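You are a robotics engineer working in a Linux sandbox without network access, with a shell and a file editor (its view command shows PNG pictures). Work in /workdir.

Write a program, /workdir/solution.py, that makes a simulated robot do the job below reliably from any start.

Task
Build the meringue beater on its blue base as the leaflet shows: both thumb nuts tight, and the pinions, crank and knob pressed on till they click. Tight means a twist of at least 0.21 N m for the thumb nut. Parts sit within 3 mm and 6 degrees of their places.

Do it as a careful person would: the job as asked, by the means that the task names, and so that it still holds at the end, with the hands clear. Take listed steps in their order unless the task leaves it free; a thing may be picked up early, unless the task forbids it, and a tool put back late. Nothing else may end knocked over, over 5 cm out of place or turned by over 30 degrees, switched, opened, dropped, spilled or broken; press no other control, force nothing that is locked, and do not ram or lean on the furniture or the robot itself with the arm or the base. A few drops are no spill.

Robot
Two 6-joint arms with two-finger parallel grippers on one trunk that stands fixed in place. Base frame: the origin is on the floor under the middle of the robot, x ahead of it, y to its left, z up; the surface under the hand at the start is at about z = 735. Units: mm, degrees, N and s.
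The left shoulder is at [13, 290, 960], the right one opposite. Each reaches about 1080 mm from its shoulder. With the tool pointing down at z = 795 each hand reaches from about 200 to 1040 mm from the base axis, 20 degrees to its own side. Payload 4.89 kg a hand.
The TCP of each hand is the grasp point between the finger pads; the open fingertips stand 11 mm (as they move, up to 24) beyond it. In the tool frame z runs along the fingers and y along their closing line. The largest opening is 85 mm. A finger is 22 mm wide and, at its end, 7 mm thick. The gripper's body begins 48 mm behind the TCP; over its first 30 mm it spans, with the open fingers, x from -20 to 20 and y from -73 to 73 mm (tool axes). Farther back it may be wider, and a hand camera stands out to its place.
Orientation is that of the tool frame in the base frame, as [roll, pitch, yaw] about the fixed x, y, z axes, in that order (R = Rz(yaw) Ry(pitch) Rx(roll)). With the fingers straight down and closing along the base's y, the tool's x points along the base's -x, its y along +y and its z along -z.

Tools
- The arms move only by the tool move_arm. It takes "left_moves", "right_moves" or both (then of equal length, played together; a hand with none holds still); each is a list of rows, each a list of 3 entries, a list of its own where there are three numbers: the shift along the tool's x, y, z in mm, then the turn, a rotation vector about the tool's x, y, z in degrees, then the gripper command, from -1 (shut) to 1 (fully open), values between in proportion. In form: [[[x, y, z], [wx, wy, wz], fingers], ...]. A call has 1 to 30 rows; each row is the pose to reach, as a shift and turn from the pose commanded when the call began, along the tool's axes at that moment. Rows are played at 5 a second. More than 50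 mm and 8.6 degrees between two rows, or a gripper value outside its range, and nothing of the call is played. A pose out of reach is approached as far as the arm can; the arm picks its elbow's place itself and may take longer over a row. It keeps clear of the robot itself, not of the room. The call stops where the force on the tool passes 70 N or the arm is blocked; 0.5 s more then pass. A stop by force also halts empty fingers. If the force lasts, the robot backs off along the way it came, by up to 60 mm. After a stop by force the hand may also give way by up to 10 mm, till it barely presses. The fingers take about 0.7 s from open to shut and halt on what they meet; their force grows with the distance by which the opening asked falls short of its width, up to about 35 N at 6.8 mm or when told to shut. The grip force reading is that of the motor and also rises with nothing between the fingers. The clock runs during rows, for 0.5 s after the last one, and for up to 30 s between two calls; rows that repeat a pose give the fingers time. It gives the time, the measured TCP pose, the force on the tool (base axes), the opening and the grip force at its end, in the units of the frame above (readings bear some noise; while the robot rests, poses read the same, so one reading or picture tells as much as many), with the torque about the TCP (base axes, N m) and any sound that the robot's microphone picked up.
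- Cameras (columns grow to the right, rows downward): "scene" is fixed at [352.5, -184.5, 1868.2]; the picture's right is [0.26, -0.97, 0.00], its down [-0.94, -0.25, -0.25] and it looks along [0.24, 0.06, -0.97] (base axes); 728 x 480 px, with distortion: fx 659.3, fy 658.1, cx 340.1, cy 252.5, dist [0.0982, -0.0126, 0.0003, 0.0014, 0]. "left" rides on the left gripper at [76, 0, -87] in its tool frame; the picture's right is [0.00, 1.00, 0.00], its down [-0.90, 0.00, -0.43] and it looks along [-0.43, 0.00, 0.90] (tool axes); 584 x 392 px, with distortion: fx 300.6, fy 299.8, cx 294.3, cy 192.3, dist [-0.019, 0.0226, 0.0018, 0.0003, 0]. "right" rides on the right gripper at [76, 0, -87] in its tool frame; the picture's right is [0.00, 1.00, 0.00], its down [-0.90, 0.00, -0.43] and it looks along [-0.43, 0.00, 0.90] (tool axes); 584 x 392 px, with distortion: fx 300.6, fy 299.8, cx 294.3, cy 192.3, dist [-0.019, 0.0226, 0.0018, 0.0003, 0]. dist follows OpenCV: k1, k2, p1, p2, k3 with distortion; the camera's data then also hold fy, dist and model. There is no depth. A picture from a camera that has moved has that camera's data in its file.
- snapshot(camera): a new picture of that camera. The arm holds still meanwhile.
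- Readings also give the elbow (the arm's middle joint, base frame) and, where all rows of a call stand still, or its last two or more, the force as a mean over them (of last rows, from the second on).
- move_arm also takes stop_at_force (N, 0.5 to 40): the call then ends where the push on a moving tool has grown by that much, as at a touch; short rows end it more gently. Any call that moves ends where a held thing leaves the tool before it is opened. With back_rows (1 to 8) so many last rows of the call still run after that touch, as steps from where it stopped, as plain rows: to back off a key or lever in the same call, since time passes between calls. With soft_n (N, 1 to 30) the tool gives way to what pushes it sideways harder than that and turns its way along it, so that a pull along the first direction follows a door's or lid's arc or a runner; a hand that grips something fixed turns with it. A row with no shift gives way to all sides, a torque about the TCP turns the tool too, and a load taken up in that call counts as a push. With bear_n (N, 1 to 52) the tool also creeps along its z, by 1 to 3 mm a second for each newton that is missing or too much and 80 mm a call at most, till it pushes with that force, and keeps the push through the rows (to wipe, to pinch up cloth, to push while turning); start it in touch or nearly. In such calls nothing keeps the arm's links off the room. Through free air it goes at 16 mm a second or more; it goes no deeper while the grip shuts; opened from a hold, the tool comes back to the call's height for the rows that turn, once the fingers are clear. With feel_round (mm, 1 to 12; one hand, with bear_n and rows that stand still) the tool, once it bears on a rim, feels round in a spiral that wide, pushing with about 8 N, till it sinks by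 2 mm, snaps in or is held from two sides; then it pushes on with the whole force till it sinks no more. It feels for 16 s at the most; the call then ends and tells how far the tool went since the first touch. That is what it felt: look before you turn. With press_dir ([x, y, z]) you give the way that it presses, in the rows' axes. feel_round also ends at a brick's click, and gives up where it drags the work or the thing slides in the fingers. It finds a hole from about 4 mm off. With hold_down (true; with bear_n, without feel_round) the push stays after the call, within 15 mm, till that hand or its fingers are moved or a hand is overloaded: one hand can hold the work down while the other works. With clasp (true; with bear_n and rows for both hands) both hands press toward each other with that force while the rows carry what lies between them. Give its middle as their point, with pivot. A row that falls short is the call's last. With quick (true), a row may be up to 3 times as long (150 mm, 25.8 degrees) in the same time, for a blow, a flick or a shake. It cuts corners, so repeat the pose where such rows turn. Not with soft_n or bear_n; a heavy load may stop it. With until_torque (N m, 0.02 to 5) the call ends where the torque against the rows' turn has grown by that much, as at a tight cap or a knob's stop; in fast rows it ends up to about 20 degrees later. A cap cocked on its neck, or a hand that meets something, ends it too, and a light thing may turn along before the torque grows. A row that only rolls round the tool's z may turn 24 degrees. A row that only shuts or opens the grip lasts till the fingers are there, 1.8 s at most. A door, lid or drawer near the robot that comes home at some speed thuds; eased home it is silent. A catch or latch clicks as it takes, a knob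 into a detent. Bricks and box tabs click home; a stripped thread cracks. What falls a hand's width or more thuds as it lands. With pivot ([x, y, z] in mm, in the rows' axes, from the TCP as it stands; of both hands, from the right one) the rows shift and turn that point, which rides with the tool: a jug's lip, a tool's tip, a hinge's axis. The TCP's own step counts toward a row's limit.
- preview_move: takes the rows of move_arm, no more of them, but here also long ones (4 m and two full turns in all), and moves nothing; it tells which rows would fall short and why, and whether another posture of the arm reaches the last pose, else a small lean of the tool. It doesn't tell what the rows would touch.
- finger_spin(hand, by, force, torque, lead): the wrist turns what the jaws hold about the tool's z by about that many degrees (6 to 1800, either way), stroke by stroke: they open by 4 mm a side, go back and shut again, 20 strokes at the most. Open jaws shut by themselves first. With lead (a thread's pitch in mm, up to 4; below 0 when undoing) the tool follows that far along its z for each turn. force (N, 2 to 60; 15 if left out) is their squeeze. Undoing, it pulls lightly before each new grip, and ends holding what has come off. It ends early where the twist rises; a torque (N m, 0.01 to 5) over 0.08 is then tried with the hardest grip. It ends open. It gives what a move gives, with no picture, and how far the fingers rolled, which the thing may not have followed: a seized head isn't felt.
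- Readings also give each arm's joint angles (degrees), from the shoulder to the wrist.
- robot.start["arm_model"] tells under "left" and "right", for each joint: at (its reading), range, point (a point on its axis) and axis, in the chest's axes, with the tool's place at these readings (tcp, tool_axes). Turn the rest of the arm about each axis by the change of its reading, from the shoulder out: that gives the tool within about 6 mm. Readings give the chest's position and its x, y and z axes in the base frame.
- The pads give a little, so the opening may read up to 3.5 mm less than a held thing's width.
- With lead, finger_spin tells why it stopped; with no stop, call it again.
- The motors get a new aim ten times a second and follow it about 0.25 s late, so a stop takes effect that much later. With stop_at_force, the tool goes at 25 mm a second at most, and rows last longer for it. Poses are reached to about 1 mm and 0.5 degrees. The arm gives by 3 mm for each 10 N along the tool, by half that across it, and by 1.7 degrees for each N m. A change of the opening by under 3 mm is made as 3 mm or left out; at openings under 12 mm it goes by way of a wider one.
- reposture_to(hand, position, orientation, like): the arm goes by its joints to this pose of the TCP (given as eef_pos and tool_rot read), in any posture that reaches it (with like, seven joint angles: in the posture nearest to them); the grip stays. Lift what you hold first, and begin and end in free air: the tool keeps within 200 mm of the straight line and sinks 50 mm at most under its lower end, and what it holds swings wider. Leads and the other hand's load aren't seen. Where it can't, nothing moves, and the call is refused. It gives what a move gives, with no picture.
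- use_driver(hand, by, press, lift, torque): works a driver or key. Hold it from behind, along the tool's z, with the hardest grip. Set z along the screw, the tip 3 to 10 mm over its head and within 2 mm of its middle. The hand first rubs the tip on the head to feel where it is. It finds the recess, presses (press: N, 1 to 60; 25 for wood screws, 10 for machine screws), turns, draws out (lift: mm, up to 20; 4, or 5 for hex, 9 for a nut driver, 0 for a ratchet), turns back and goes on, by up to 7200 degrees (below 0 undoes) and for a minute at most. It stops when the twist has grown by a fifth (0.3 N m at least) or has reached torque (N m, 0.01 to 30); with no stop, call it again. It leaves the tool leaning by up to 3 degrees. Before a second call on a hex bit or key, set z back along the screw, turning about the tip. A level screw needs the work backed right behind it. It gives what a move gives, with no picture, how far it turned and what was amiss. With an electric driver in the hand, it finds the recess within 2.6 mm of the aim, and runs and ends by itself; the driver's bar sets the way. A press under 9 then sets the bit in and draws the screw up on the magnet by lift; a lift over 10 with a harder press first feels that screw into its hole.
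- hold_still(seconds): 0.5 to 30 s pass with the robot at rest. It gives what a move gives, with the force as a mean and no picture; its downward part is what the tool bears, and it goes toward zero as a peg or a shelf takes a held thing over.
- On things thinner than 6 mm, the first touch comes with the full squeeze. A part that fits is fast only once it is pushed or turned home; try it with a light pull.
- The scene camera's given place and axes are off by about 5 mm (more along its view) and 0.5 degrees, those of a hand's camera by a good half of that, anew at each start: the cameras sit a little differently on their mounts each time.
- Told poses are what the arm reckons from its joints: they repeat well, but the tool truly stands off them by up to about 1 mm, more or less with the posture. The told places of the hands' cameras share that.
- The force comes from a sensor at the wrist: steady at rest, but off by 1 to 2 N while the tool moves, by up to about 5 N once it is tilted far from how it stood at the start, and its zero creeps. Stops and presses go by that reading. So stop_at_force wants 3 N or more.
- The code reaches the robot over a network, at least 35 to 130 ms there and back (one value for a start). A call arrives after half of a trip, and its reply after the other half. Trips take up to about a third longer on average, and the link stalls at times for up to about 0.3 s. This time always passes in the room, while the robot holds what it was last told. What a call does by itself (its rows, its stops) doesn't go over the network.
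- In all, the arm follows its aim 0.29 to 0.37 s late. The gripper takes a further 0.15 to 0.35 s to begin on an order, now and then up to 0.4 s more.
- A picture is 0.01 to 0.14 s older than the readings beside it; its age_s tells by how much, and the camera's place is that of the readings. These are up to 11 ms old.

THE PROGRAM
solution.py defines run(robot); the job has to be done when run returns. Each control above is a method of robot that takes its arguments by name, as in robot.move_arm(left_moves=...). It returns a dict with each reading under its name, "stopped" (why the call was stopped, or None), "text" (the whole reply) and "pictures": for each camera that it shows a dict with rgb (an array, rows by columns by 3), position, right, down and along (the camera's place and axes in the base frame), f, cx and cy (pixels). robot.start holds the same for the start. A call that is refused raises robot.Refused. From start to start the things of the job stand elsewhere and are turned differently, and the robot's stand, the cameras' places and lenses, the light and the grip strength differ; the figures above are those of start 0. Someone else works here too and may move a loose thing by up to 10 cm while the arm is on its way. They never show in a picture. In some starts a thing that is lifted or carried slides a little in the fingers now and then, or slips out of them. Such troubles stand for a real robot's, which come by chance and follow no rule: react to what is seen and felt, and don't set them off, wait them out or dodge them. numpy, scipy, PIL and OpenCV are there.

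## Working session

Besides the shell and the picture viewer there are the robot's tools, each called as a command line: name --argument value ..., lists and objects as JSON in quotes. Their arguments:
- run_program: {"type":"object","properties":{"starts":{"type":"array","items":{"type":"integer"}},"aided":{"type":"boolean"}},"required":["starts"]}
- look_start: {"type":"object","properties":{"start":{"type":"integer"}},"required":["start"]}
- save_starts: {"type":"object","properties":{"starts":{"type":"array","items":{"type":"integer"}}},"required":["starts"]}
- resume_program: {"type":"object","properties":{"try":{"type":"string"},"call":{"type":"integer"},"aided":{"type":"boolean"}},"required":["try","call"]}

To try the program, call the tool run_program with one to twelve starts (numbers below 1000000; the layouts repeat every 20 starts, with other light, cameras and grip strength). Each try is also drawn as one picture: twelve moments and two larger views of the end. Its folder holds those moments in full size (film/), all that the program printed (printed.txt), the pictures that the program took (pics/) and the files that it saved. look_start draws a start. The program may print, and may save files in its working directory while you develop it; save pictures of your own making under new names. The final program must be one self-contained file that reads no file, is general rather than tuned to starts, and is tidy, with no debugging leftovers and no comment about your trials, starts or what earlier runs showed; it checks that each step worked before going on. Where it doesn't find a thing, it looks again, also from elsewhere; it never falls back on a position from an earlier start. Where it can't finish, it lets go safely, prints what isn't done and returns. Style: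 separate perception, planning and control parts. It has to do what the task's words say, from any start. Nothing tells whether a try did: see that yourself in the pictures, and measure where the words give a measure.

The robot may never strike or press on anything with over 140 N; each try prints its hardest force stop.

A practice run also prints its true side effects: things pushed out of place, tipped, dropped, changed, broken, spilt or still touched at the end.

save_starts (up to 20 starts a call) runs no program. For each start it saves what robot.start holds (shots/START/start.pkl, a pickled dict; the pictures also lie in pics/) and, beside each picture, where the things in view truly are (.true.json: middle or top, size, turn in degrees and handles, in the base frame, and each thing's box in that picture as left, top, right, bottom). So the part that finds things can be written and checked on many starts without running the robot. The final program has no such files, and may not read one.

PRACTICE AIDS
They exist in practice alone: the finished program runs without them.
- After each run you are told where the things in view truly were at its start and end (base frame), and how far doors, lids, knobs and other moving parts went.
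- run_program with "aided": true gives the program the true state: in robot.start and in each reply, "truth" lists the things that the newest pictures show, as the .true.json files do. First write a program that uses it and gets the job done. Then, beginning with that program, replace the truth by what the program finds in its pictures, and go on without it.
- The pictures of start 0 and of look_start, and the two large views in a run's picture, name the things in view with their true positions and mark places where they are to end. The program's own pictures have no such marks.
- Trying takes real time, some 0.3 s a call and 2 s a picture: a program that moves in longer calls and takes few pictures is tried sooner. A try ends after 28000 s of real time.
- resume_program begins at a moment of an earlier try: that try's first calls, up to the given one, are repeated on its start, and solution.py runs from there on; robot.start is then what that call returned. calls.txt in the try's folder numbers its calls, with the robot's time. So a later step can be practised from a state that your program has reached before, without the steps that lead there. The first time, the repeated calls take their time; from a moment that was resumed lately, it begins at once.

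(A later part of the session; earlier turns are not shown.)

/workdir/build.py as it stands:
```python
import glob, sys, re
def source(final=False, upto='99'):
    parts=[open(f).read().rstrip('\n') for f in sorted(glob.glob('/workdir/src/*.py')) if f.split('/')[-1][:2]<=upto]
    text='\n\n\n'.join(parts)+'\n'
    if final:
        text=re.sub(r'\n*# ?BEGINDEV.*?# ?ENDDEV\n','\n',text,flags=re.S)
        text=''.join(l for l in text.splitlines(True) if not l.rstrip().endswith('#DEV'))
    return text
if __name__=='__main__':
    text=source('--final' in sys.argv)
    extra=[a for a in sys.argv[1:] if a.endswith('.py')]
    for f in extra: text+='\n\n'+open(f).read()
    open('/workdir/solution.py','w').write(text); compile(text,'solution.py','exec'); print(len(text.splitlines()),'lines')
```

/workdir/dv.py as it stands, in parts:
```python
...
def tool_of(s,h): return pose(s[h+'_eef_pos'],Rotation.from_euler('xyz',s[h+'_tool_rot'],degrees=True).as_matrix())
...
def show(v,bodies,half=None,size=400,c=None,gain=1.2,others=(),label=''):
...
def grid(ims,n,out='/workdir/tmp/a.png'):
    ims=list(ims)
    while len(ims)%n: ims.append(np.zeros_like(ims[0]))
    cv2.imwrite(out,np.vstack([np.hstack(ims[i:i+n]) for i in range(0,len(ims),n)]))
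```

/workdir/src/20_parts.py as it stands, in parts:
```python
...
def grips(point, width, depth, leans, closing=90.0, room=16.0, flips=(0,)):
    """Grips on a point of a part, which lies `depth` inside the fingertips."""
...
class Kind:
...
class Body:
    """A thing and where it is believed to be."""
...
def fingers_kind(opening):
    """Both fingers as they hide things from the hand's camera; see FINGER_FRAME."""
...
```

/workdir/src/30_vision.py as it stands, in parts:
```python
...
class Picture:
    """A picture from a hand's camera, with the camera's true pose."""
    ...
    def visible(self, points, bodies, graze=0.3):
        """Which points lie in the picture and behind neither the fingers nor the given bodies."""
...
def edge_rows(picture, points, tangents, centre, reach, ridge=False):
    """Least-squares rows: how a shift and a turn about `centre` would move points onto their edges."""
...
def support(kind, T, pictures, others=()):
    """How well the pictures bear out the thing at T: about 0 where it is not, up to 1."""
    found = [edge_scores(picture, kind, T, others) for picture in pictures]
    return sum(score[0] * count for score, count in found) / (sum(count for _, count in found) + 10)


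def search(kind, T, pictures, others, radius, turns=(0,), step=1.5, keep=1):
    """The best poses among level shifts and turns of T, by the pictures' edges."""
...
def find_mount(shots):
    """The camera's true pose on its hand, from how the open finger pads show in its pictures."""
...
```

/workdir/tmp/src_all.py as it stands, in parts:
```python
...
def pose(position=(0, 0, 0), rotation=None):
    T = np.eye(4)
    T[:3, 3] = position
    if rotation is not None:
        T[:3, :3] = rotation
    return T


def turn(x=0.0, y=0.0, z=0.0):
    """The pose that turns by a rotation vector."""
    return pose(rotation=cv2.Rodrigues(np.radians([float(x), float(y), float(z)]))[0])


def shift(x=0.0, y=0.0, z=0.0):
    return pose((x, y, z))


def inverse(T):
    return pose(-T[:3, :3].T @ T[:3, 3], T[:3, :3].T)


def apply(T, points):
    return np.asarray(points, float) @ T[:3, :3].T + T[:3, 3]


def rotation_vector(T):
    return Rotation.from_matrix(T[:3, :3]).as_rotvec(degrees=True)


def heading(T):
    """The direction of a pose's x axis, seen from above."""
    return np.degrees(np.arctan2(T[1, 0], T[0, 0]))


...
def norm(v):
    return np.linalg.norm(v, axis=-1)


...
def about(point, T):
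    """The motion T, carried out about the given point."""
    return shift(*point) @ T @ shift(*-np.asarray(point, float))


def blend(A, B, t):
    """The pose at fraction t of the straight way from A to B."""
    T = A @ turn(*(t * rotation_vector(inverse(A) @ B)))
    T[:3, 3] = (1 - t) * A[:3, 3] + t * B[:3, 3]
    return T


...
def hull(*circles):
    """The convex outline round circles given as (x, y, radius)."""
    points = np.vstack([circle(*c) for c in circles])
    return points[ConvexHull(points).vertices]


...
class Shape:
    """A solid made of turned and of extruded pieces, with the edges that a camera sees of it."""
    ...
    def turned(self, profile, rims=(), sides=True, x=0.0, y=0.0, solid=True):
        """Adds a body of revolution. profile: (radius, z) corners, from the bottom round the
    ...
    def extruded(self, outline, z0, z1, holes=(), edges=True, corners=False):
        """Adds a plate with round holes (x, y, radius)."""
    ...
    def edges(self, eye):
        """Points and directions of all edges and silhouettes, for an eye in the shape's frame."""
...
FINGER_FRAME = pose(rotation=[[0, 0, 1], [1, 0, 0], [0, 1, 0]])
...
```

```bash
mkdir -p /workdir/state && cd /workdir && cat > src/50_control.py <<'EOF'
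# ----------------------------------------------------------------------------
# Control: one arm with its gripper and camera
# ----------------------------------------------------------------------------

ROW_SHIFT, ROW_TURN, ROWS_PER_CALL = 46.0, 8.0, 30


class Hand:
    def __init__(self, robot, name):
        self.robot, self.name = robot, name
        self.side = 1 if name == 'left' else -1
        self.mount = NOMINAL_MOUNT
        self.read(robot.start)
        self.opening = self.width

    def read(self, reply):
        self.reply = reply
        angles = reply[f'{self.name}_tool_rot']
        self.tool = pose(reply[f'{self.name}_eef_pos'], Rotation.from_euler('xyz', angles, degrees=True).as_matrix())
        self.width = reply[f'{self.name}_width']
        self.force = np.array(reply[f'{self.name}_ft_force'])
        self.torque = np.array(reply[f'{self.name}_wrist_torque'])
        self.stopped = reply.get('stopped')
        self.clicked = 'click' in reply.get('text', '').lower()

    def play(self, poses, **options):
        """Moves through closely spaced poses. Returns whether it got to the last one."""
        fingers = float(np.clip(2 * self.opening / 85.0 - 1, -1, 1))
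        for first in range(0, len(poses), ROWS_PER_CALL):
            steps = [inverse(self.tool) @ T for T in poses[first:first + ROWS_PER_CALL]]
            rows = [[step[:3, 3].tolist(), rotation_vector(step).tolist(), fingers] for step in steps]
            self.read(self.robot.move_arm(**{f'{self.name}_moves': rows}, **options))
            if self.stopped:
                return False
        return True

    def line(self, target, step=ROW_SHIFT, settle=1, **options):
        """Moves straight to a pose, by at most `step` a row."""
        way = inverse(self.tool) @ target
        count = int(max(norm(way[:3, 3]) / step, norm(rotation_vector(way)) / ROW_TURN)) + 1
        return self.play([blend(self.tool, target, (k + 1) / count) for k in range(count)] + [target] * settle, **options)

    def set_jaws(self, opening):
        self.opening = opening
        self.play([self.tool] * 2)

    def shoot(self):
        data = self.robot.snapshot(camera=self.name)['pictures'][self.name]
        return Picture(data, self.tool @ self.mount, Body(fingers_kind(round(self.width)), self.tool @ FINGER_FRAME))
EOF
cat > exp_lib.py <<'EOF'
# dev experiment helpers (appended to the sources)
import pickle, os, sys, glob
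np.set_printoptions(precision=2,suppress=True,linewidth=170)
KINDS={k.name:k for k in (BASE,JAR,SEAL,DECK,WHISK,PINION,GEAR,BRIDGE,NUT,CRANK,KNOB,RACK,BLOCK,BRIDGE_REST,LEAFLET)}
DOWN=turn(y=180)
def extra(h):
    r=h.reply; return ' | '.join(l for l in r['text'].split('\n') if l.strip() and l.split(':')[0] not in r and not l.startswith('truth'))[:400]
def say(h,tag=''):
    print(f"{h.reply['time']:.1f}",tag,h.name[0],h.tool[:3,3],'w',h.width,'gf',h.reply[h.name+'_gripper_force'],'F',h.force,'M',h.torque,h.stopped or '',extra(h),flush=True)
def keep(h,p,name):
    pickle.dump({'pictures':{h.name:p.data},'state':{k:v for k,v in h.reply.items() if k not in('pictures','truth')},'camera':p.camera},open(name+'.pkl','wb')); return p
def save(tag,hands,data):
    t=max(h.reply['time'] for h in hands)
    pickle.dump({'mount':[h.mount for h in hands],'opening':[h.opening for h in hands],'data':data},open(f'/workdir/state/{t:.1f}.pkl','wb')); print('SAVED',tag,t,flush=True)
def load(robot,hands):
    f=min(glob.glob('/workdir/state/*.pkl'),key=lambda f:abs(float(os.path.basename(f)[:-4])-robot.start['time'])); s=pickle.load(open(f,'rb')); print('LOADED',f,robot.start['time'])
    for h,m,o in zip(hands,s['mount'],s['opening']): h.mount=m; h.opening=o
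    return s['data']
def travel(h,T,z=1010):
    a=h.tool.copy(); b=T.copy(); z=max(z,a[2,3],b[2,3]); a[2,3]=z; b[2,3]=z
    if z-h.tool[2,3]>3: h.line(a,settle=0)
    h.line(b,settle=0)
    if z-T[2,3]>.1: h.line(T)
def view(h,point,dist,yaw,lean=0,up=10,z=1010,name=None):
    R=turn(z=yaw)@turn(y=-lean)@DOWN; al=(R@turn(y=up))[:3,:3]@NOMINAL_MOUNT[:3,2]
    T=shift(*(np.array(point)-al*dist-R[:3,:3]@NOMINAL_MOUNT[:3,3]))@R
    if z: travel(h,T,z)
    else: h.line(T)
    h.play([T]*2); p=h.shoot()
    return keep(h,p,name) if name else p
def find(kind,xy,pics,rests=None,yaw=None,others=(),z=0,radius=6):
    res=[]
    for rest in rests or kind.rests[:1]:
        turns=(0,) if yaw is not None or not rest.period else np.arange(0,rest.period,min(10,rest.period/8))
        for T in search(kind,shift(xy[0],xy[1],735+z)@turn(z=yaw or 0)@rest.pose,pics,others,radius,turns,keep=2):
            T=fit([Body(kind,T)],pics,np.array([5,5,1.5,.2,.2,10]),others)@T; res.append((support(kind,T,pics,others),T))
    s,T=max(res,key=lambda r:r[0]); print('found',kind.name,T[:3,3],round(heading(T),2),'sup',round(s,2),flush=True); return T
def spun(T,yaw): return shift(*T[:3,3])@turn(z=yaw)
def take(h,T,g,squeeze=0):
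    tool=T@inverse(g.held); h.opening=g.opening
    travel(h,shift(z=40)@tool); h.line(tool,step=10); h.line(tool); say(h,'at grip')
    held=inverse(h.tool)@T
    h.set_jaws(squeeze); h.play([h.tool]*3); say(h,'shut')
    h.line(shift(z=30)@h.tool,step=8); say(h,'lifted'); return held
def inhand(h,kind,held,name):
    p=keep(h,h.shoot(),name); T=h.tool@held
    T2=fit([Body(kind,T)],[p],np.array([2,.5,1.5,1,3,1]),axes=h.tool[:3,:3],centre=h.tool[:3,3])@T
    new=inverse(h.tool)@T2; print('inhand',kind.name,new[:3,3]-held[:3,3],rotation_vector(new@inverse(held)),'sup',round(support(kind,T2,[p]),2),flush=True); return new
def lower(h,held,T,above,below=4,force=8,z=1010,step=1.5,name=None):
    tool=T@inverse(held); travel(h,shift(z=above)@tool,z); h.line(shift(z=above)@tool,settle=2); say(h,'above')
    if name: keep(h,h.shoot(),name)
    h.line(shift(z=-below)@tool,step=step,stop_at_force=force); say(h,'down'); print('   part z-735',(h.tool@held)[2,3]-735)
def bear(h,held,n,rows=6,**kw):
    h.play([h.tool]*rows,bear_n=n,**kw); say(h,f'bear{n}'); print('   part z-735',(h.tool@held)[2,3]-735)
def release(h,opening,up=40):
    h.set_jaws(opening); h.play([h.tool]*3); h.line(shift(z=up)@h.tool,step=10)
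def park(h): travel(h,shift(330,h.side*420,1050)@DOWN)
EOF
cat > e1.py <<'EOF'
def run(robot):
    L,R=hands=Hand(robot,'left'),Hand(robot,'right')
    park(L); park(R); D={}
    P=[view(R,(679,-57,790),300,y,name=f'base{y}') for y in (0,90,-60)]
    R.mount=find_mount([p.data for p in P])
    park(R)
    P=[view(L,(679,-57,790),300,y,name=f'baseL{y}') for y in (0,-90,60)]
    L.mount=find_mount([p.data for p in P])
    PR=[pickle.load(open(f'base{y}.pkl','rb')) for y in (0,90,-60)]
    def again(h,names):
        out=[]
        for n in names:
            r=pickle.load(open(n+'.pkl','rb')); T=r['camera']@inverse(NOMINAL_MOUNT); out.append(Picture(r['pictures'][h.name],T@h.mount,Body(fingers_kind(85),T@FINGER_FRAME)))
        return out
    D['baseR']=find(BASE,(679,-57),again(R,[f'base{y}' for y in (0,90,-60)]),yaw=-90)
    D['baseL']=B=find(BASE,(679,-57),again(L,[f'baseL{y}' for y in (0,-90,60)]),yaw=-90)
    # jar
    T=find(JAR,(547,397),[view(L,(547,397,820),220,y,name=f'jar{y}') for y in (-50,-130)])
    g=JAR.grips[0]; held=take(L,spun(T,-90),g); travel(L,shift(z=130)@L.tool,0); held=inhand(L,JAR,held,'jar_in')
    lower(L,held,spun(B@shift(z=12),-90),15,z=1060,name='jar_above'); bear(L,held,10); release(L,25); 
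    L.opening=85.2; view(L,(679,-57,820),220,-60,name='jar_done')
    save('jar',hands,D)
    T=find(SEAL,(693,143),[view(L,(693,143,745),200,y,name=f'seal{y}') for y in (-90,-160)])
    g=SEAL.grips[0]; held=take(L,spun(T,-90),g); travel(L,shift(z=130)@L.tool,0); held=inhand(L,SEAL,held,'seal_in')
    travel(L,shift(520,150,1010)@L.tool@inverse(shift(*L.tool[:3,3]))@shift(0,0,0)) if False else None
    c=(L.tool@held)[:3,3]; L.line(shift(*(np.array([500,0,1000])-c))@L.tool)
    view(R,(500,0,1000),170,90,lean=75,up=0,z=0,name='seal_side') if False else None
    lower(L,held,spun(B@shift(z=117),-90),15,below=8,name='seal_above'); save('seal down',hands,D)
    bear(L,held,5); bear(L,held,12); keep(L,L.shoot(),'seal_on'); release(L,22)
    L.opening=85.2; view(L,(679,-57,850),180,-60,name='seal_done');view(L,(679,-57,850),180,-60,lean=35,name='seal_done2')
    save('seal',hands,D)
EOF
python3 build.py exp_lib.py e1.py
```

```text
820 lines
```

run_program --starts '[3]' --aided true

```text
start 3: the program ran to its end; ended at 166 s after 113 calls; force stops 0; side effects: none; picture: runs/006_start3/film.png
truly, at the start (base frame, mm): beater base middle [679.0, -57.0, 829.0], turned -90.0 degrees; beater jar middle [547.0, 397.0, 791.0], turned 25.0 degrees; jar seal middle [693.0, 143.0, 741.0], turned -105.0 degrees; gear deck middle [739.0, -307.0, 752.0], turned -95.0 degrees; beater whisk middle [771.0, 184.0, 805.0], turned -127.0 degrees; beater whisk middle [785.0, 18.0, 805.0], turned 3.0 degrees; red drive gear middle [451.0, -176.0, 763.0], turned 151.0 degrees; gear bridge middle [631.0, -290.0, 754.0], turned -90.0 degrees; brass pinion middle [451.0, -100.0, 743.0], turned 104.0 degrees; brass pinion middle [498.0, 190.0, 743.0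], turned -110.0 degrees; thumb nut middle [555.0, -359.0, 743.0], turned 159.0 degrees; thumb nut middle [543.0, -20.0, 743.0], turned 30.0 degrees; beater crank middle [453.0, -278.0, 744.0], turned 41.0 degrees; wooden crank knob middle [328.0, 49.0, 746.0], turned 116.0 degrees; bridge rest middle [625.0, -290.0, 743.0], turned -90.0 degrees; gear block middle [537.0, -225.0, 744.0], turned -90.0 degrees
truly, at the end (base frame, mm): beater base middle [679.0, -57.0, 829.0], turned -90.0 degrees; beater jar middle [678.0, -57.0, 806.0], turned 24.0 degrees; jar seal middle [679.0, -57.0, 864.0], turned -106.0 degrees; gear deck middle [739.0, -307.0, 752.0], turned -95.0 degrees; beater whisk middle [771.0, 184.0, 805.0], turned -127.0 degrees; beater whisk middle [785.0, 18.0, 805.0], turned 3.0 degrees; red drive gear middle [451.0, -176.0, 763.0], turned 151.0 degrees; gear bridge middle [631.0, -290.0, 754.0], turned -90.0 degrees; brass pinion middle [451.0, -100.0, 743.0], turned 104.0 degrees; brass pinion middle [498.0, 190.0, 743.0], turned -110.0 degrees; thumb nut middle [555.0, -359.0, 743.0], turned 159.0 degrees; thumb nut middle [543.0, -20.0, 743.0], turned 30.0 degrees; beater crank middle [453.0, -278.0, 744.0], turned 41.0 degrees; wooden crank knob middle [328.0, 49.0, 746.0], turned 116.0 degrees; leaflet middle [922.0, -40.0, 868.0], turned -90.0 degrees; gear block middle [537.0, -225.0, 744.0], turned -90.0 degrees
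found base [678.48 -56.77 736.9 ] -90.21 sup 0.79
found base [678.63 -57.27 736.34] -90.19 sup 0.81
found jar [546.92 396.64 735.15] 0.33 sup 0.43
74.3 at grip l [595.9 396.7 844.6] w 24.8 gf 0.1 F [0.8 0.4 0.3] M [-0.07  0.11  0.  ]  
77.2 shut l [596.  396.6 844.6] w 4.1 gf 31.2 F [1.8 0.1 0. ] M [-0.03  0.21  0.02]  
79.0 lifted l [595.9 396.7 874.8] w 4.1 gf 31.9 F [ 0.5 -0.2 -3.6] M [ 0.02 -0.1  -0.01]  
inhand jar [ 0.74  1.95 -0.18] [-0.13 -0.18  0.41] sup 0.47
88.7 above l [726.6 -57.  872.8] w 4.1 gf 31.8 F [ 0.5 -0.1 -3.8] M [ 0.01 -0.09  0.  ]  
92.0 down l [726.4 -57.8 859.6] w 4.1 gf 32.1 F [ 0.7 -0.7 -2.8] M [0.04 0.   0.  ] stopped in row 13 (left hand): the force on the tool changed by as much as was asked; the commanded pose now lies on the row's line, as far along as the tool got 
   part z-735 15.582671676606878
93.9 bear10 l [726.3 -57.6 859.4] w 4.1 gf 32.2 F [1.6 0.2 6.2] M [ 0.11  0.05 -0.02]  
   part z-735 15.214663026342805
SAVED jar 105.6
found seal [692.43 143.23 734.28] -0.49 sup 0.87
127.6 at grip l [742.  143.  763.1] w 21.6 gf 0.1 F [ 0.4 -0.3 -0.2] M [ 0.02  0.05 -0.01]  
130.5 shut l [742. 143. 763.] w 8.8 gf 34.9 F [ 0.3 -0.2 -0.4] M [0.   0.03 0.  ]  
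132.2 lifted l [742.  144.2 792.5] w 8.8 gf 34.9 F [ 0.3  0.3 -1. ] M [-0.05  0.01 -0.01]  
inhand seal [ 0.95  0.31 -0.67] [ 0.64 -1.71  0.38] sup 0.47
141.4 above l [728.3 -58.7 896.6] w 8.8 gf 34.8 F [ 0.9  0.5 -0.3] M [-0.08  0.11  0.  ]  
144.8 down l [728.3 -58.5 884.9] w 8.8 gf 35.2 F [ 1.4 -0.5  0. ] M [0.02 0.18 0.  ] stopped in row 14 (left hand): the force on the tool changed by as much as was asked; the commanded pose now lies on the row's line, as far along as the tool got 
   part z-735 121.18870978725124
SAVED seal down 144.8
146.7 bear5 l [728.  -58.4 884.9] w 8.8 gf 34.4 F [0.9 0.3 3.4] M [-0.03  0.21  0.  ]  
   part z-735 121.18562183903953
148.7 bear12 l [728.1 -58.5 884.6] w 8.8 gf 35.0 F [-1.2  1.4  9.7] M [-0.05  0.29 -0.04]  
   part z-735 120.97100176818765
SAVED seal 165.5
```

```bash
cd /workdir && cat >> dv.py <<'EOF'
def pv(f):
    r=pickle.load(open(f if f.endswith('.pkl') else f+'.pkl','rb')); h,p=list(r['pictures'].items())[0]; T=tool_of(r['state'],h)
    v=Picture(p,r['camera'],Body(fingers_kind(round(r['state'][h+'_width'])),T@FINGER_FRAME)); v.name=f.split('/')[-1]; v.hand=h; v.tool=T; return v
def last(): return sorted(glob.glob('/workdir/runs/*'))[-1]+'/'
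EOF
cat > v.py <<'EOF'
import sys
from dv import *
a=sys.argv[1:]; d=last()
if a[0].isdigit(): d=sorted(glob.glob(f'runs/{int(a[0]):03d}_*'))[0]+'/'; a=a[1:]
ims=[]
for n in a:
    v=pv(d+n); im=np.clip(v.data['rgb'][::-1,::-1,::-1]*1.3,0,255).astype(np.uint8).copy(); cv2.putText(im,n,(3,14),0,0.45,(0,255,255),1); ims.append(im)
grid(ims,min(len(ims),3 if len(ims)!=4 else 2))
EOF
python3 v.py base0 jar_above jar_done seal_above seal_done seal_done2
```

```text
(no output)
```

View /workdir/tmp/a.png

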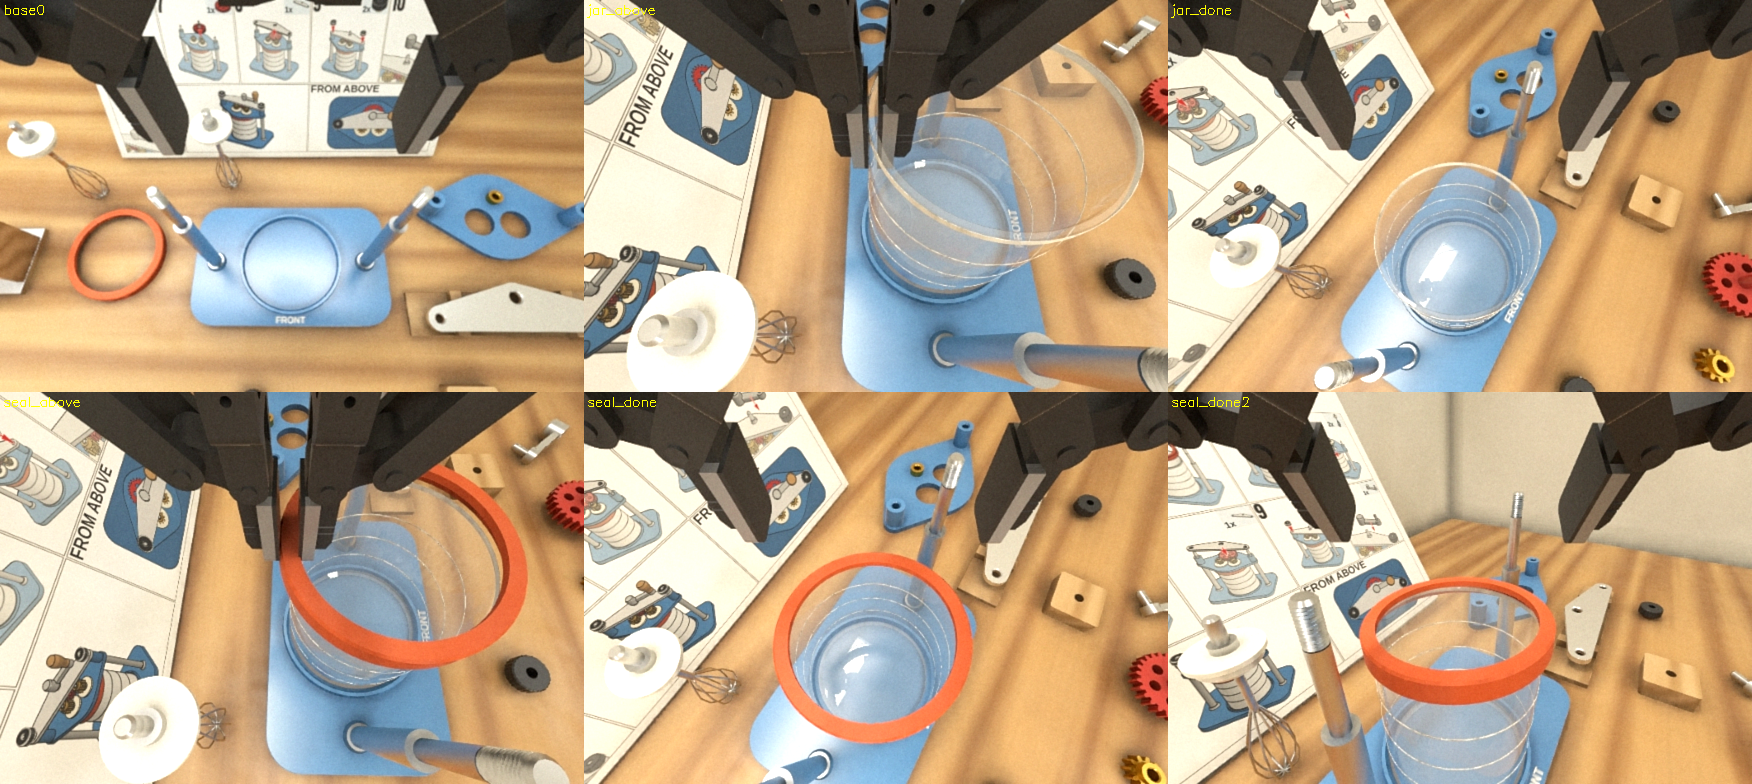

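```bash
cd /workdir && cat > dims.py <<'EOF'
"""dev: fit dimensions of a parametric shape (function of dict->Kind) + pose to pictures, with per-picture camera slack"""
from dv import *
def fitdims(make,d,T,pics,others=(),free=(3,3,3,.1,.1,3),slack=0.3,reaches=(3,2,1.5,1.5,1.2),fixed=()):
    d=dict(d); names=[k for k in d if k not in fixed]; n=len(names); cams=[p.camera.copy() for p in pics]; offs=np.zeros((len(pics),3)); d0=dict(d)
    for reach in reaches:
        rows=[];off=[];wt=[]
        kind=make(d); c=Body(kind,T).middle
        var=[make({**d,k:d[k]+1e-3}) for k in names]
        for i,p in enumerate(pics):
            eye=apply(inverse(T),p.eye); P,Tg=kind.shape.edges(eye); seen=p.visible(apply(T,P),[Body(kind,T)]+list(others))
            if seen.sum()<3: continue
            A,o,w=edge_rows(p,apply(T,P[seen]),Tg[seen]@T[:3,:3].T,c,reach,kind.name=='jar')
            D=np.zeros((len(A),n))
            for j,v in enumerate(var):
                Q=v.shape.edges(eye)[0]
                if len(Q)==len(P): D[:,j]=(((Q-P)[seen]@T[:3,:3].T)*A[:,:3]).sum(1)/1e-3
                else: print('count changed',names[j])
            C=np.zeros((len(A),3*len(pics))); C[:,3*i:3*i+3]=-A[:,:3]
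            rows.append(np.c_[A,D,C]); off.append(o); wt.append(w)
        A,o,w=np.vstack(rows),np.concatenate(off),np.concatenate(wt)
        S=np.diag(1/np.r_[np.maximum(free,1e-3),np.full(n,3.),np.full(3*len(pics),slack/4)]**2); pull=np.r_[np.zeros(6+n),-offs.ravel()]
        x=np.zeros(A.shape[1])
        for width in (reach,reach/2,reach/3):
            ww=w/(1+((o-A@x)/width)**2)**2/.7**2; H=A.T@(A*ww[:,None])+S; x=np.linalg.solve(H,A.T@(ww*o)+S@pull)
        T=shift(*x[:3])@about(c,turn(*x[3:6]))@T
        for j,k in enumerate(names): d[k]+=x[6+j]
        offs+=x[6+n:].reshape(-1,3)
        for p,c0,o_ in zip(pics,cams,offs): p.camera=shift(*o_)@c0
    sd=np.sqrt(np.diag(np.linalg.inv(H)))
    print(' '.join(f'{k}={d[k]:.2f}({sd[6+j]:.2f})' for j,k in enumerate(names))); print('pose',T[:3,3],rotation_vector(T),'res',np.median(np.abs(o-A@x)).round(2),'offs',np.abs(offs).max().round(2))
    return d,T,make(d)
EOF
cat > d1.py <<'EOF'
from dims import *
P=[pv('runs/006_start3/'+n) for n in 'base0 base90 base-60 baseL0 baseL-90 baseL60 jar_done seal_done seal_done2 seal_above jar_above'.split()]
for h in ('left','right'):
    M=find_mount([p.data for p in P[:6] if p.hand==h]); print(M[:3,3])
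    for p in P:
        if p.hand==h: p.camera=p.tool@M
def make(d):
    globals().update(d)
    s=Shape(3.01).extruded(hull(*[(i*(ax-cr),j*(ay-cr),cr) for i in (1,-1) for j in (1,-1)]),z0,t)
    s.turned([(ri,t),(ro,t),(ro,rt),(ri,rt)],rims=(1,2,3),sides=False)
    for x in (px,-px): s.turned([(0,t),(fr,t),(fr,fz),(pr,fz),(pr,sz),(tr,sz),(tr,186.5),(0,186.5)],rims=(1,2,4),x=x)
    return Kind('base',s,'blue',[])
for t0 in (12,14.5):
  d,T,K=fitdims(make,dict(ax=106,ay=66,cr=26,z0=0,t=t0,ri=51.3,ro=54,rt=t0+4,px=82,fr=9,fz=t0+5,pr=7,sz=130,tr=4),shift(678.5,-57,735)@turn(z=-90.2),P[:6],free=(3,3,0,0,0,3))
grid([show(p,[Body(K,T)],115,560) for p in (P[0],P[1],P[8])]+[show(p,[Body(K,T)],45,560,c=c) for p,c in ((P[0],(640,0,745)),(P[1],(679,-139,745)),(P[8],(679,25,880)))],3)
EOF
python3 d1.py
```

```text
[ 77.27  -0.68 -88.47]
[ 75.65   0.21 -89.25]
ax=106.58(0.08) ay=66.45(0.05) cr=26.43(0.20) z0=5.57(1.85) t=12.12(0.21) ri=51.95(3.00) ro=54.77(0.05) rt=10.42(3.00) px=82.14(0.05) fr=9.23(0.08) fz=19.36(0.51) pr=6.76(0.03) sz=130.98(0.29) tr=3.81(0.04)
pose [678.96 -56.73 735.  ] [ -0.     0.   -90.25] res 0.2 offs 0.15
ax=106.47(0.08) ay=66.36(0.06) cr=26.36(0.20) z0=2.26(1.93) t=12.49(0.23) ri=52.87(0.04) ro=52.87(0.04) rt=17.74(0.20) px=82.13(0.05) fr=9.16(0.08) fz=19.07(0.52) pr=6.77(0.03) sz=130.95(0.29) tr=3.81(0.04)
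pose [678.98 -56.74 735.  ] [ -0.     0.   -90.23] res 0.14 offs 0.11
```

View /workdir/tmp/a.png

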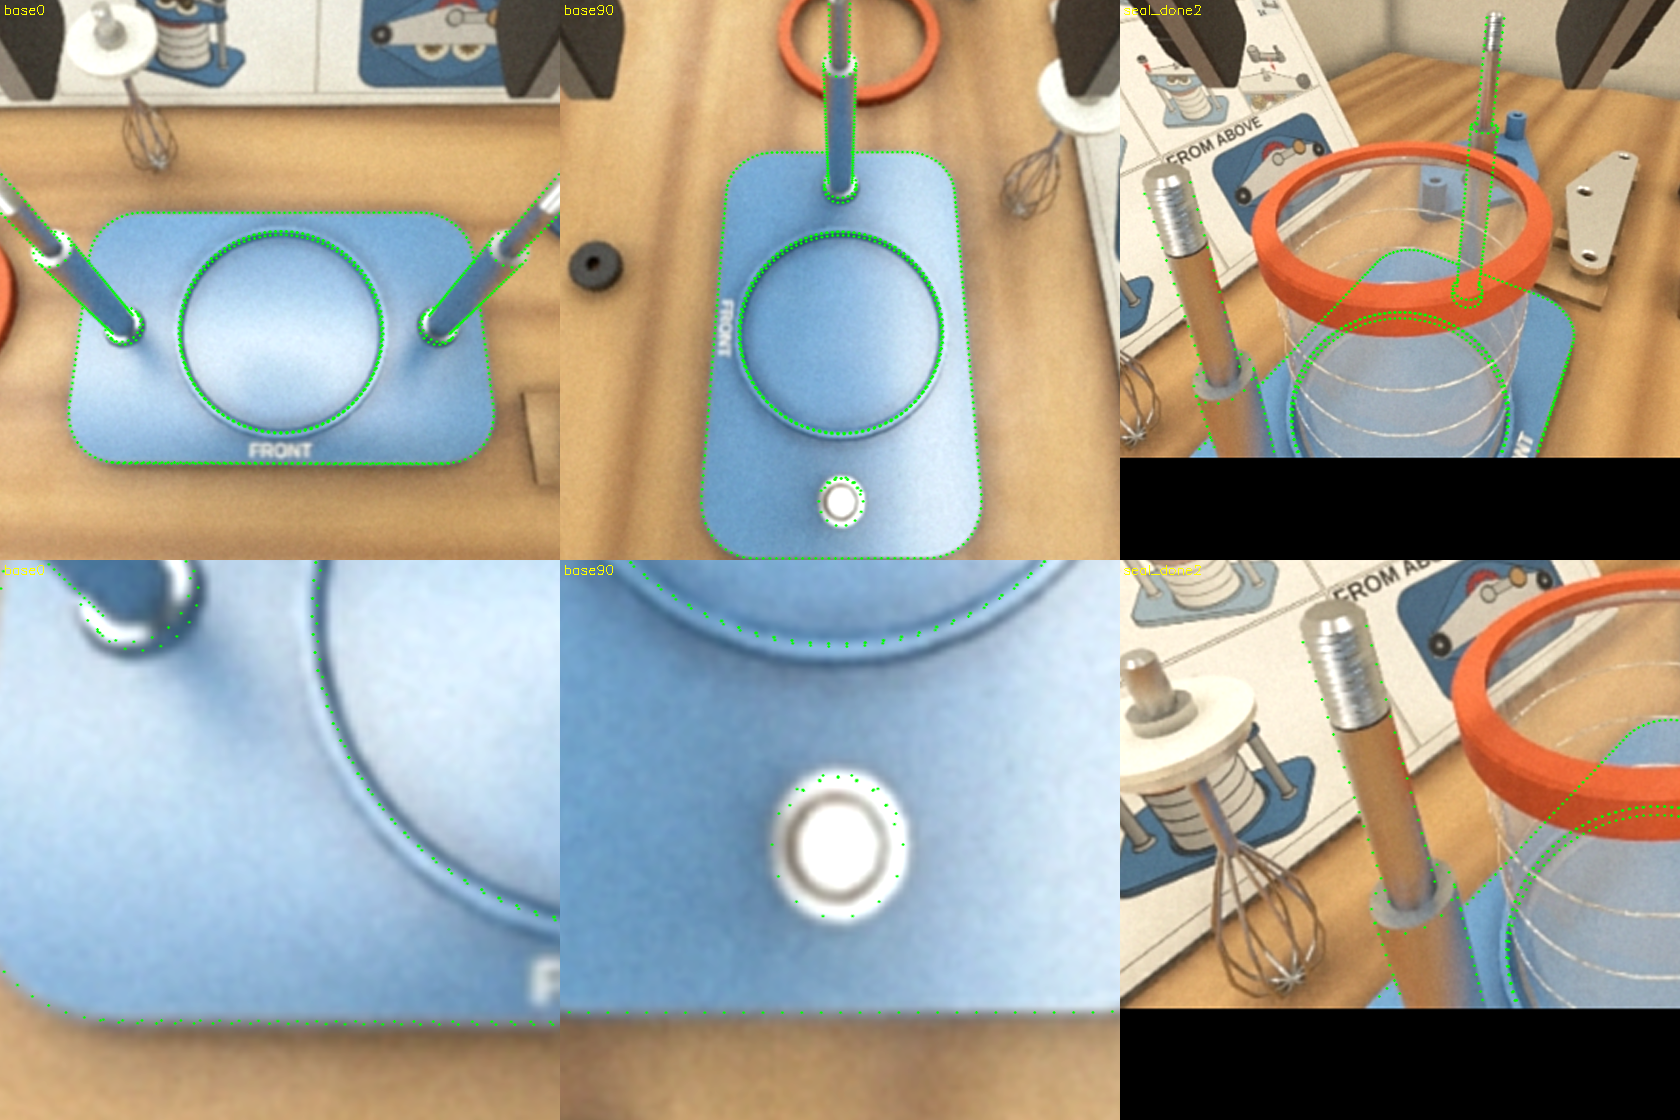

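```bash
cd /workdir && tail -3 runs/006_start3/calls.txt | cut -c1-200; cat > e2.py <<'EOF'
def side(h,name,z=830,yaw=-20,dist=230,lean=50,at=(679,-57)):
    return view(h,(at[0],at[1],z),dist,yaw,lean=lean,up=0,name=name)
def run(robot):
    L,R=hands=Hand(robot,'left'),Hand(robot,'right')
    D=load(robot,hands); B=shift(678.8,-56.8,735)@turn(z=-90.2)
    side(L,'s0',770,-10,230,45); side(L,'s1',860,-10,200,60); side(L,'s2',860,-45,200,50); park(L)
    T=find(DECK,(739,-307),[view(R,(739,-307,745),200,y,name=f'deck{y}') for y in (60,0)],yaw=-95)
    g=grips((0,WHISK_Y,4),14.8,2.5,(0,),closing=0,room=9,flips=(0,180))
    g=min(g,key=lambda g:(T@inverse(g.held))[0,0]); held=take(R,T,g); travel(R,shift(z=180)@R.tool,0); held=inhand(R,DECK,held,'deck_in')
    lower(R,held,B@shift(z=134),65,below=4,z=1000,name='deck_above',step=3); bear(R,held,8); keep(R,R.shoot(),'deck_on'); release(R,24,80)
    R.opening=85.2; view(R,(679,-57,880),180,0,name='deck_done'); view(R,(679,-57,880),180,60,name='deck_done2'); park(R)
    side(L,'s3',870,-10,200,55)
    save('deck',hands,D)
    for k,(xy,x) in enumerate((((785,18),WHISK_X),((771,184),-WHISK_X))):
        T=find(WHISK,xy,[view(L,(*xy,850),150,y,name=f'whisk{k}_{y}',z=1040) for y in (-100,-20)])
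        held=take(L,spun(T,-20),WHISK.grips[0]); travel(L,shift(z=150)@L.tool,0); held=inhand(L,WHISK,held,f'whisk{k}_in')
        lower(L,held,spun(B@shift(x,WHISK_Y,142-115.5),-20),130,below=4,z=1070,name=f'whisk{k}_above',step=4); bear(L,held,5); release(L,24,50); L.opening=85.2
    view(L,(679,-57,880),150,-20,name='whisk_done'); side(L,'s4',880,-10,170,55)
    save('whisks',hands,D)
EOF
python3 build.py exp_lib.py e2.py
```

```text
111 164.4 s move_arm
112 165.5 s move_arm
113 165.6 s snapshot
808 lines
```

resume_program --try "006_start3" --call 113 --aided true

```text
start 3: the program ran to its end; ended at 370 s after 138 calls; force stops 0; side effects: none; picture: runs/007_start3/film.png
truly, at the start (base frame, mm): beater base middle [679.0, -57.0, 829.0], turned -90.0 degrees; beater jar middle [547.0, 397.0, 791.0], turned 25.0 degrees; jar seal middle [693.0, 143.0, 741.0], turned -105.0 degrees; gear deck middle [739.0, -307.0, 752.0], turned -95.0 degrees; beater whisk middle [771.0, 184.0, 805.0], turned -127.0 degrees; beater whisk middle [785.0, 18.0, 805.0], turned 3.0 degrees; red drive gear middle [451.0, -176.0, 763.0], turned 151.0 degrees; gear bridge middle [631.0, -290.0, 754.0], turned -90.0 degrees; brass pinion middle [451.0, -100.0, 743.0], turned 104.0 degrees; brass pinion middle [498.0, 190.0, 743.0], turned -110.0 degrees; thumb nut middle [555.0, -359.0, 743.0], turned 159.0 degrees; thumb nut middle [543.0, -20.0, 743.0], turned 30.0 degrees; beater crank middle [453.0, -278.0, 744.0], turned 41.0 degrees; wooden crank knob middle [328.0, 49.0, 746.0], turned 116.0 degrees; bridge rest middle [625.0, -290.0, 743.0], turned -90.0 degrees; gear block middle [537.0, -225.0, 744.0], turned -90.0 degrees
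truly, at the end (base frame, mm): beater base middle [679.0, -57.0, 829.0], turned -90.0 degrees; beater jar middle [680.0, -57.0, 806.0], turned 24.0 degrees; jar seal middle [680.0, -57.0, 861.0], turned -106.0 degrees; gear deck middle [679.0, -56.0, 884.0], turned -90.0 degrees; beater whisk middle [771.0, 183.0, 805.0], turned -125.0 degrees; beater whisk middle [667.0, -77.0, 829.0], turned 3.0 degrees; red drive gear middle [451.0, -176.0, 763.0], turned 151.0 degrees; gear bridge middle [631.0, -290.0, 754.0], turned -90.0 degrees; brass pinion middle [451.0, -100.0, 743.0], turned 104.0 degrees; thumb nut middle [555.0, -359.0, 743.0], turned 159.0 degrees; thumb nut middle [543.0, -20.0, 743.0], turned 30.0 degrees; beater crank middle [453.0, -278.0, 744.0], turned 41.0 degrees; wooden crank knob middle [328.0, 49.0, 746.0], turned 116.0 degrees; gear block middle [537.0, -225.0, 744.0], turned -90.0 degrees; bridge rest middle [625.0, -290.0, 743.0], turned -90.0 degrees; leaflet middle [922.0, -40.0, 868.0], turned -90.0 degrees
/workdir/state/165.5.pkl 165.6
found deck [ 739.04 -306.58  734.03] -95.35 sup 0.85
208.5 at grip r [ 726.9 -305.6  760.1] w 23.9 gf 0.0 F [ 0.   0.1 -0.4] M [-0.01  0.01  0.  ]  
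211.4 shut r [ 726.9 -305.6  760.1] w 14.4 gf 34.3 F [-0.7  0.5  0. ] M [ 0.02 -0.07  0.02]  
213.1 lifted r [ 727.1 -305.5  789.5] w 14.4 gf 34.1 F [ 0.2  0.  -2.1] M [ 0.02  0.05 -0.02]  
inhand deck [-0.29 -0.38 -0.7 ] [-0.03 -0.45  0.32] sup 0.72
223.0 above r [667.1 -56.4 960. ] w 14.4 gf 34.3 F [ 0.   0.6 -2.2] M [-0.08  0.02 -0.02]  
228.8 down r [666.7 -56.3 894.3] w 14.4 gf 34.6 F [ 1.2  0.9 -1.1] M [-0.01  0.04  0.04] stopped in row 25 (right hand): the force on the tool changed by as much as was asked; the commanded pose now lies on the row's line, as far along as the tool got 
   part z-735 133.91604923160264
230.8 bear8 r [666.6 -56.4 893.5] w 14.4 gf 34.8 F [-0.9 -0.8  5.8] M [-0.01  0.15  0.01]  
   part z-735 133.1372567796476
SAVED deck 258.2
found whisk [785.1   17.91 735.54] -3.96 sup 0.81
280.1 at grip l [785.9  18.1 884.9] w 23.7 gf 0.1 F [ 0.2 -0.7  0.5] M [0.07 0.02 0.  ]  
283.1 shut l [785.9  18.1 884.8] w 8.0 gf 34.7 F [ 0.2 -0.5  0.4] M [0.05 0.01 0.  ]  
284.9 lifted l [785.8  18.2 914.7] w 8.0 gf 34.8 F [ 0.9 -0.8 -1. ] M [ 0.1   0.11 -0.01]  
inhand whisk [-0.47  2.43  1.69] [-0.96  0.03  0.04] sup 0.37
292.4 above l [ 667.   -77.4 1043.2] w 8.0 gf 35.0 F [-0.1 -1.2 -0.8] M [ 0.15 -0.04  0.  ]  
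301.0 down l [667.4 -77.4 910.2] w 8.0 gf 34.7 F [ 0.1 -0.4  3.4] M [0.12 0.01 0.01]  
   part z-735 24.134340926899085
302.9 bear5 l [667.4 -77.5 910.1] w 8.0 gf 34.7 F [0.4 0.4 4.3] M [0.05 0.07 0.01]  
   part z-735 24.034340926899176
found whisk [770.99 183.88 735.97] -12.42 sup 0.78
330.3 at grip l [771.4 184.  885.3] w 23.9 gf 0.1 F [ 0.2 -0.3 -0.2] M [0.03 0.01 0.  ]  
333.4 shut l [770.5 183.9 885.2] w 7.6 gf 35.0 F [ 1.1 -0.2  0. ] M [0.02 0.14 0.  ]  
335.3 lifted l [770.5 184.  915.9] w 0.0 gf 27.8 F [ 0.1 -0.2 -0.3] M [ 0.01 -0.01 -0.02] stopped in row 5 (left hand): the held thing left the tool; the commanded pose is now the measured one 
inhand whisk [ 3.22 -1.25 -1.28] [ 0.29  1.02 -0.05] sup 0.05
343.2 above l [ 668.1  -35.2 1040. ] w 0.0 gf 28.3 F [ 0.7 -0.1  0.1] M [-0.01  0.08  0.  ]  
351.8 down l [668.2 -35.7 904.8] w 0.0 gf 27.6 F [ 0.9 -0.2  0.6] M [0.03 0.11 0.01]  
   part z-735 21.712981913735007
353.8 bear5 l [668.2 -35.8 893. ] w 0.0 gf 28.2 F [0.1 0.2 0.6] M [-0.04  0.    0.  ]  
   part z-735 9.912981913735052
SAVED whisks 370.2
```

```bash
cd /workdir && python3 v.py s0 s1 s2 deck_above s3 whisk0_in whisk0_above whisk_done s4
```

```text
(no output)
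```

View /workdir/tmp/a.png

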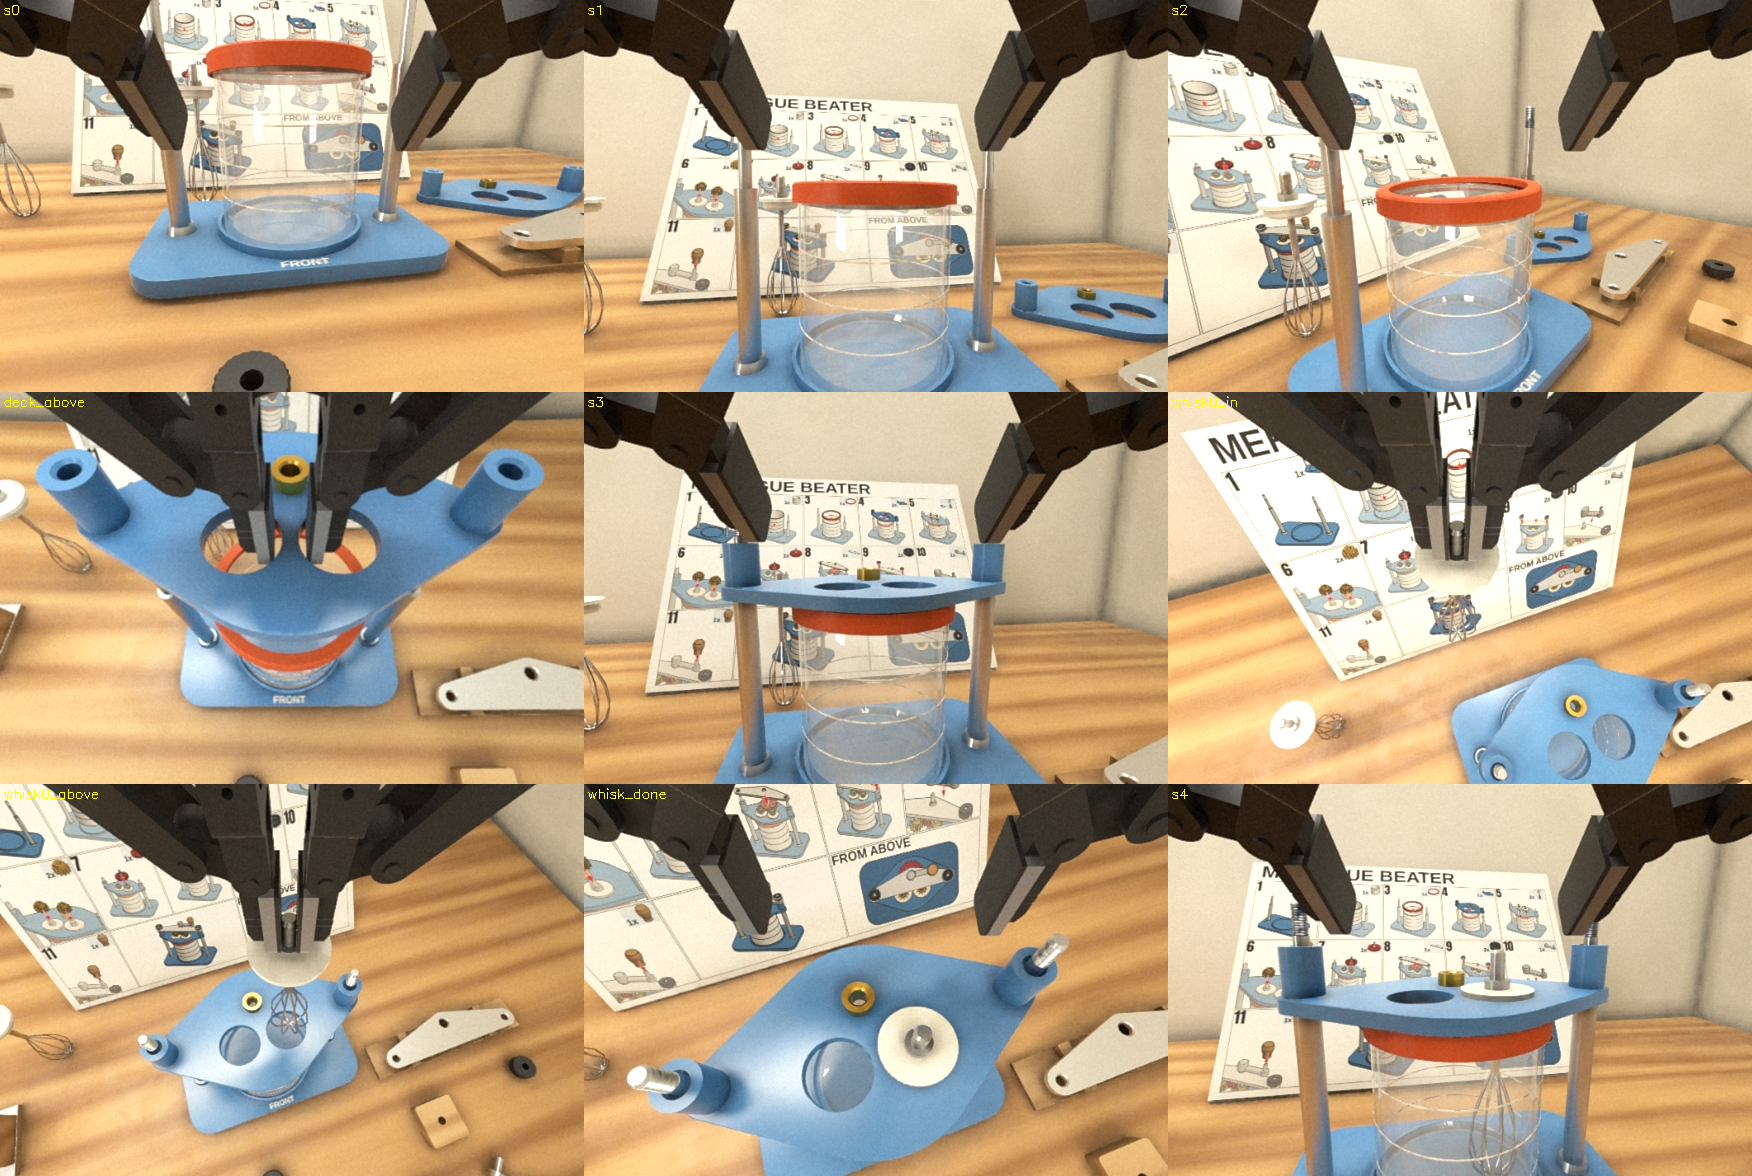

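```bash
cd /workdir && tail -1 runs/007_start3/calls.txt | cut -c1-200; sed -i 's/np.array(\[2,.5,1.5,1,3,1\])/np.array([1,.05,.5,.1,2,.1])/' exp_lib.py; cat >> exp_lib.py <<'EOF'
def side(h,name,z=830,yaw=-20,dist=230,lean=50,at=(679,-57)):
    return view(h,(at[0],at[1],z),dist,yaw,lean=lean,up=0,name=name)
EOF
cat > e3.py <<'EOF'
def run(robot):
    L,R=hands=Hand(robot,'left'),Hand(robot,'right')
    D=load(robot,hands); B=shift(678.8,-56.6,735)@turn(z=-90.2)
    for k,(xy,x) in enumerate((((771,183),-WHISK_X),)):
        T=find(WHISK,xy,[view(L,(*xy,850),150,y,name=f'whisk{k}_{y}',z=1040) for y in (-100,-20)])
        held=take(L,spun(T,-20),WHISK.grips[0]); travel(L,shift(z=150)@L.tool,0)
        lower(L,held,spun(B@shift(x,WHISK_Y,24.5),-20),130,below=4,z=1070,step=4); release(L,24,50); L.opening=85.2
    save('whisks',hands,D); park(L)
    T=find(PINION,(451,-100),[view(R,(451,-100,745),150,y,z=980) for y in (80,0)])
    held=take(R,spun(T,0),PINION.grips[0]); travel(R,shift(z=180)@R.tool,0); keep(R,R.shoot(),'pinion_in')
    lower(R,held,spun(B@shift(WHISK_X,WHISK_Y,148),0),22,below=2,z=980,name='pinion_above')
    for n in (5,10,15,20,25,30,35,40,45,50):
        bear(R,held,n)
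        if R.clicked: break
    keep(R,R.shoot(),'pinion_on'); release(R,37); R.opening=85.2; view(R,(679,-57,890),150,0,name='pinion_done',z=980); park(R)
    save('pinion1',hands,D)
    T=find(PINION,(498,190),[view(L,(498,190,745),150,y,z=980) for y in (-80,0)])
    held=take(L,spun(T,0),PINION.grips[0]); travel(L,shift(z=180)@L.tool,0)
    lower(L,held,spun(B@shift(-WHISK_X,WHISK_Y,148),0),22,below=2,z=980)
    bear(L,held,50,rows=15); release(L,37); L.opening=85.2; side(L,'s5',885,-10,150,55); park(L)
    save('pinion2',hands,D)
    T=find(GEAR,(451,-176),[view(R,(451,-176,760),170,y,z=980) for y in (80,0)])
    held=take(R,spun(T,0),GEAR.grips[0]); travel(R,shift(z=180)@R.tool,0); keep(R,R.shoot(),'gear_in')
    lower(R,held,spun(B@shift(0,GEAR_Y,134.4),0),35,below=3,z=1000,name='gear_above'); bear(R,held,6); release(R,27); R.opening=85.2; view(R,(679,-57,890),150,0,name='gear_done',z=980)
    save('gear',hands,D)
    T=find(BRIDGE,(631,-290),[view(R,(631,-290,755),200,y,z=980,name=f'bridge{y}') for y in (80,0)],yaw=-90,radius=16)
    g=min(BRIDGE.grips[:2],key=lambda g:(T@inverse(g.held))[1,0]); held=take(R,T,g); travel(R,shift(z=200)@R.tool,0); inhand(R,BRIDGE,held,'bridge_in')
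    lower(R,held,B@shift(0,0,166),32,below=3,z=1000,name='bridge_above'); bear(R,held,6); release(R,62); R.opening=85.2; view(R,(679,-57,900),170,0,name='bridge_done',z=980); park(R)
    side(L,'s6',895,-10,170,55)
    save('bridge',hands,D)
EOF
python3 build.py exp_lib.py e3.py
```

```text
251 370.2 s snapshot
821 lines
```

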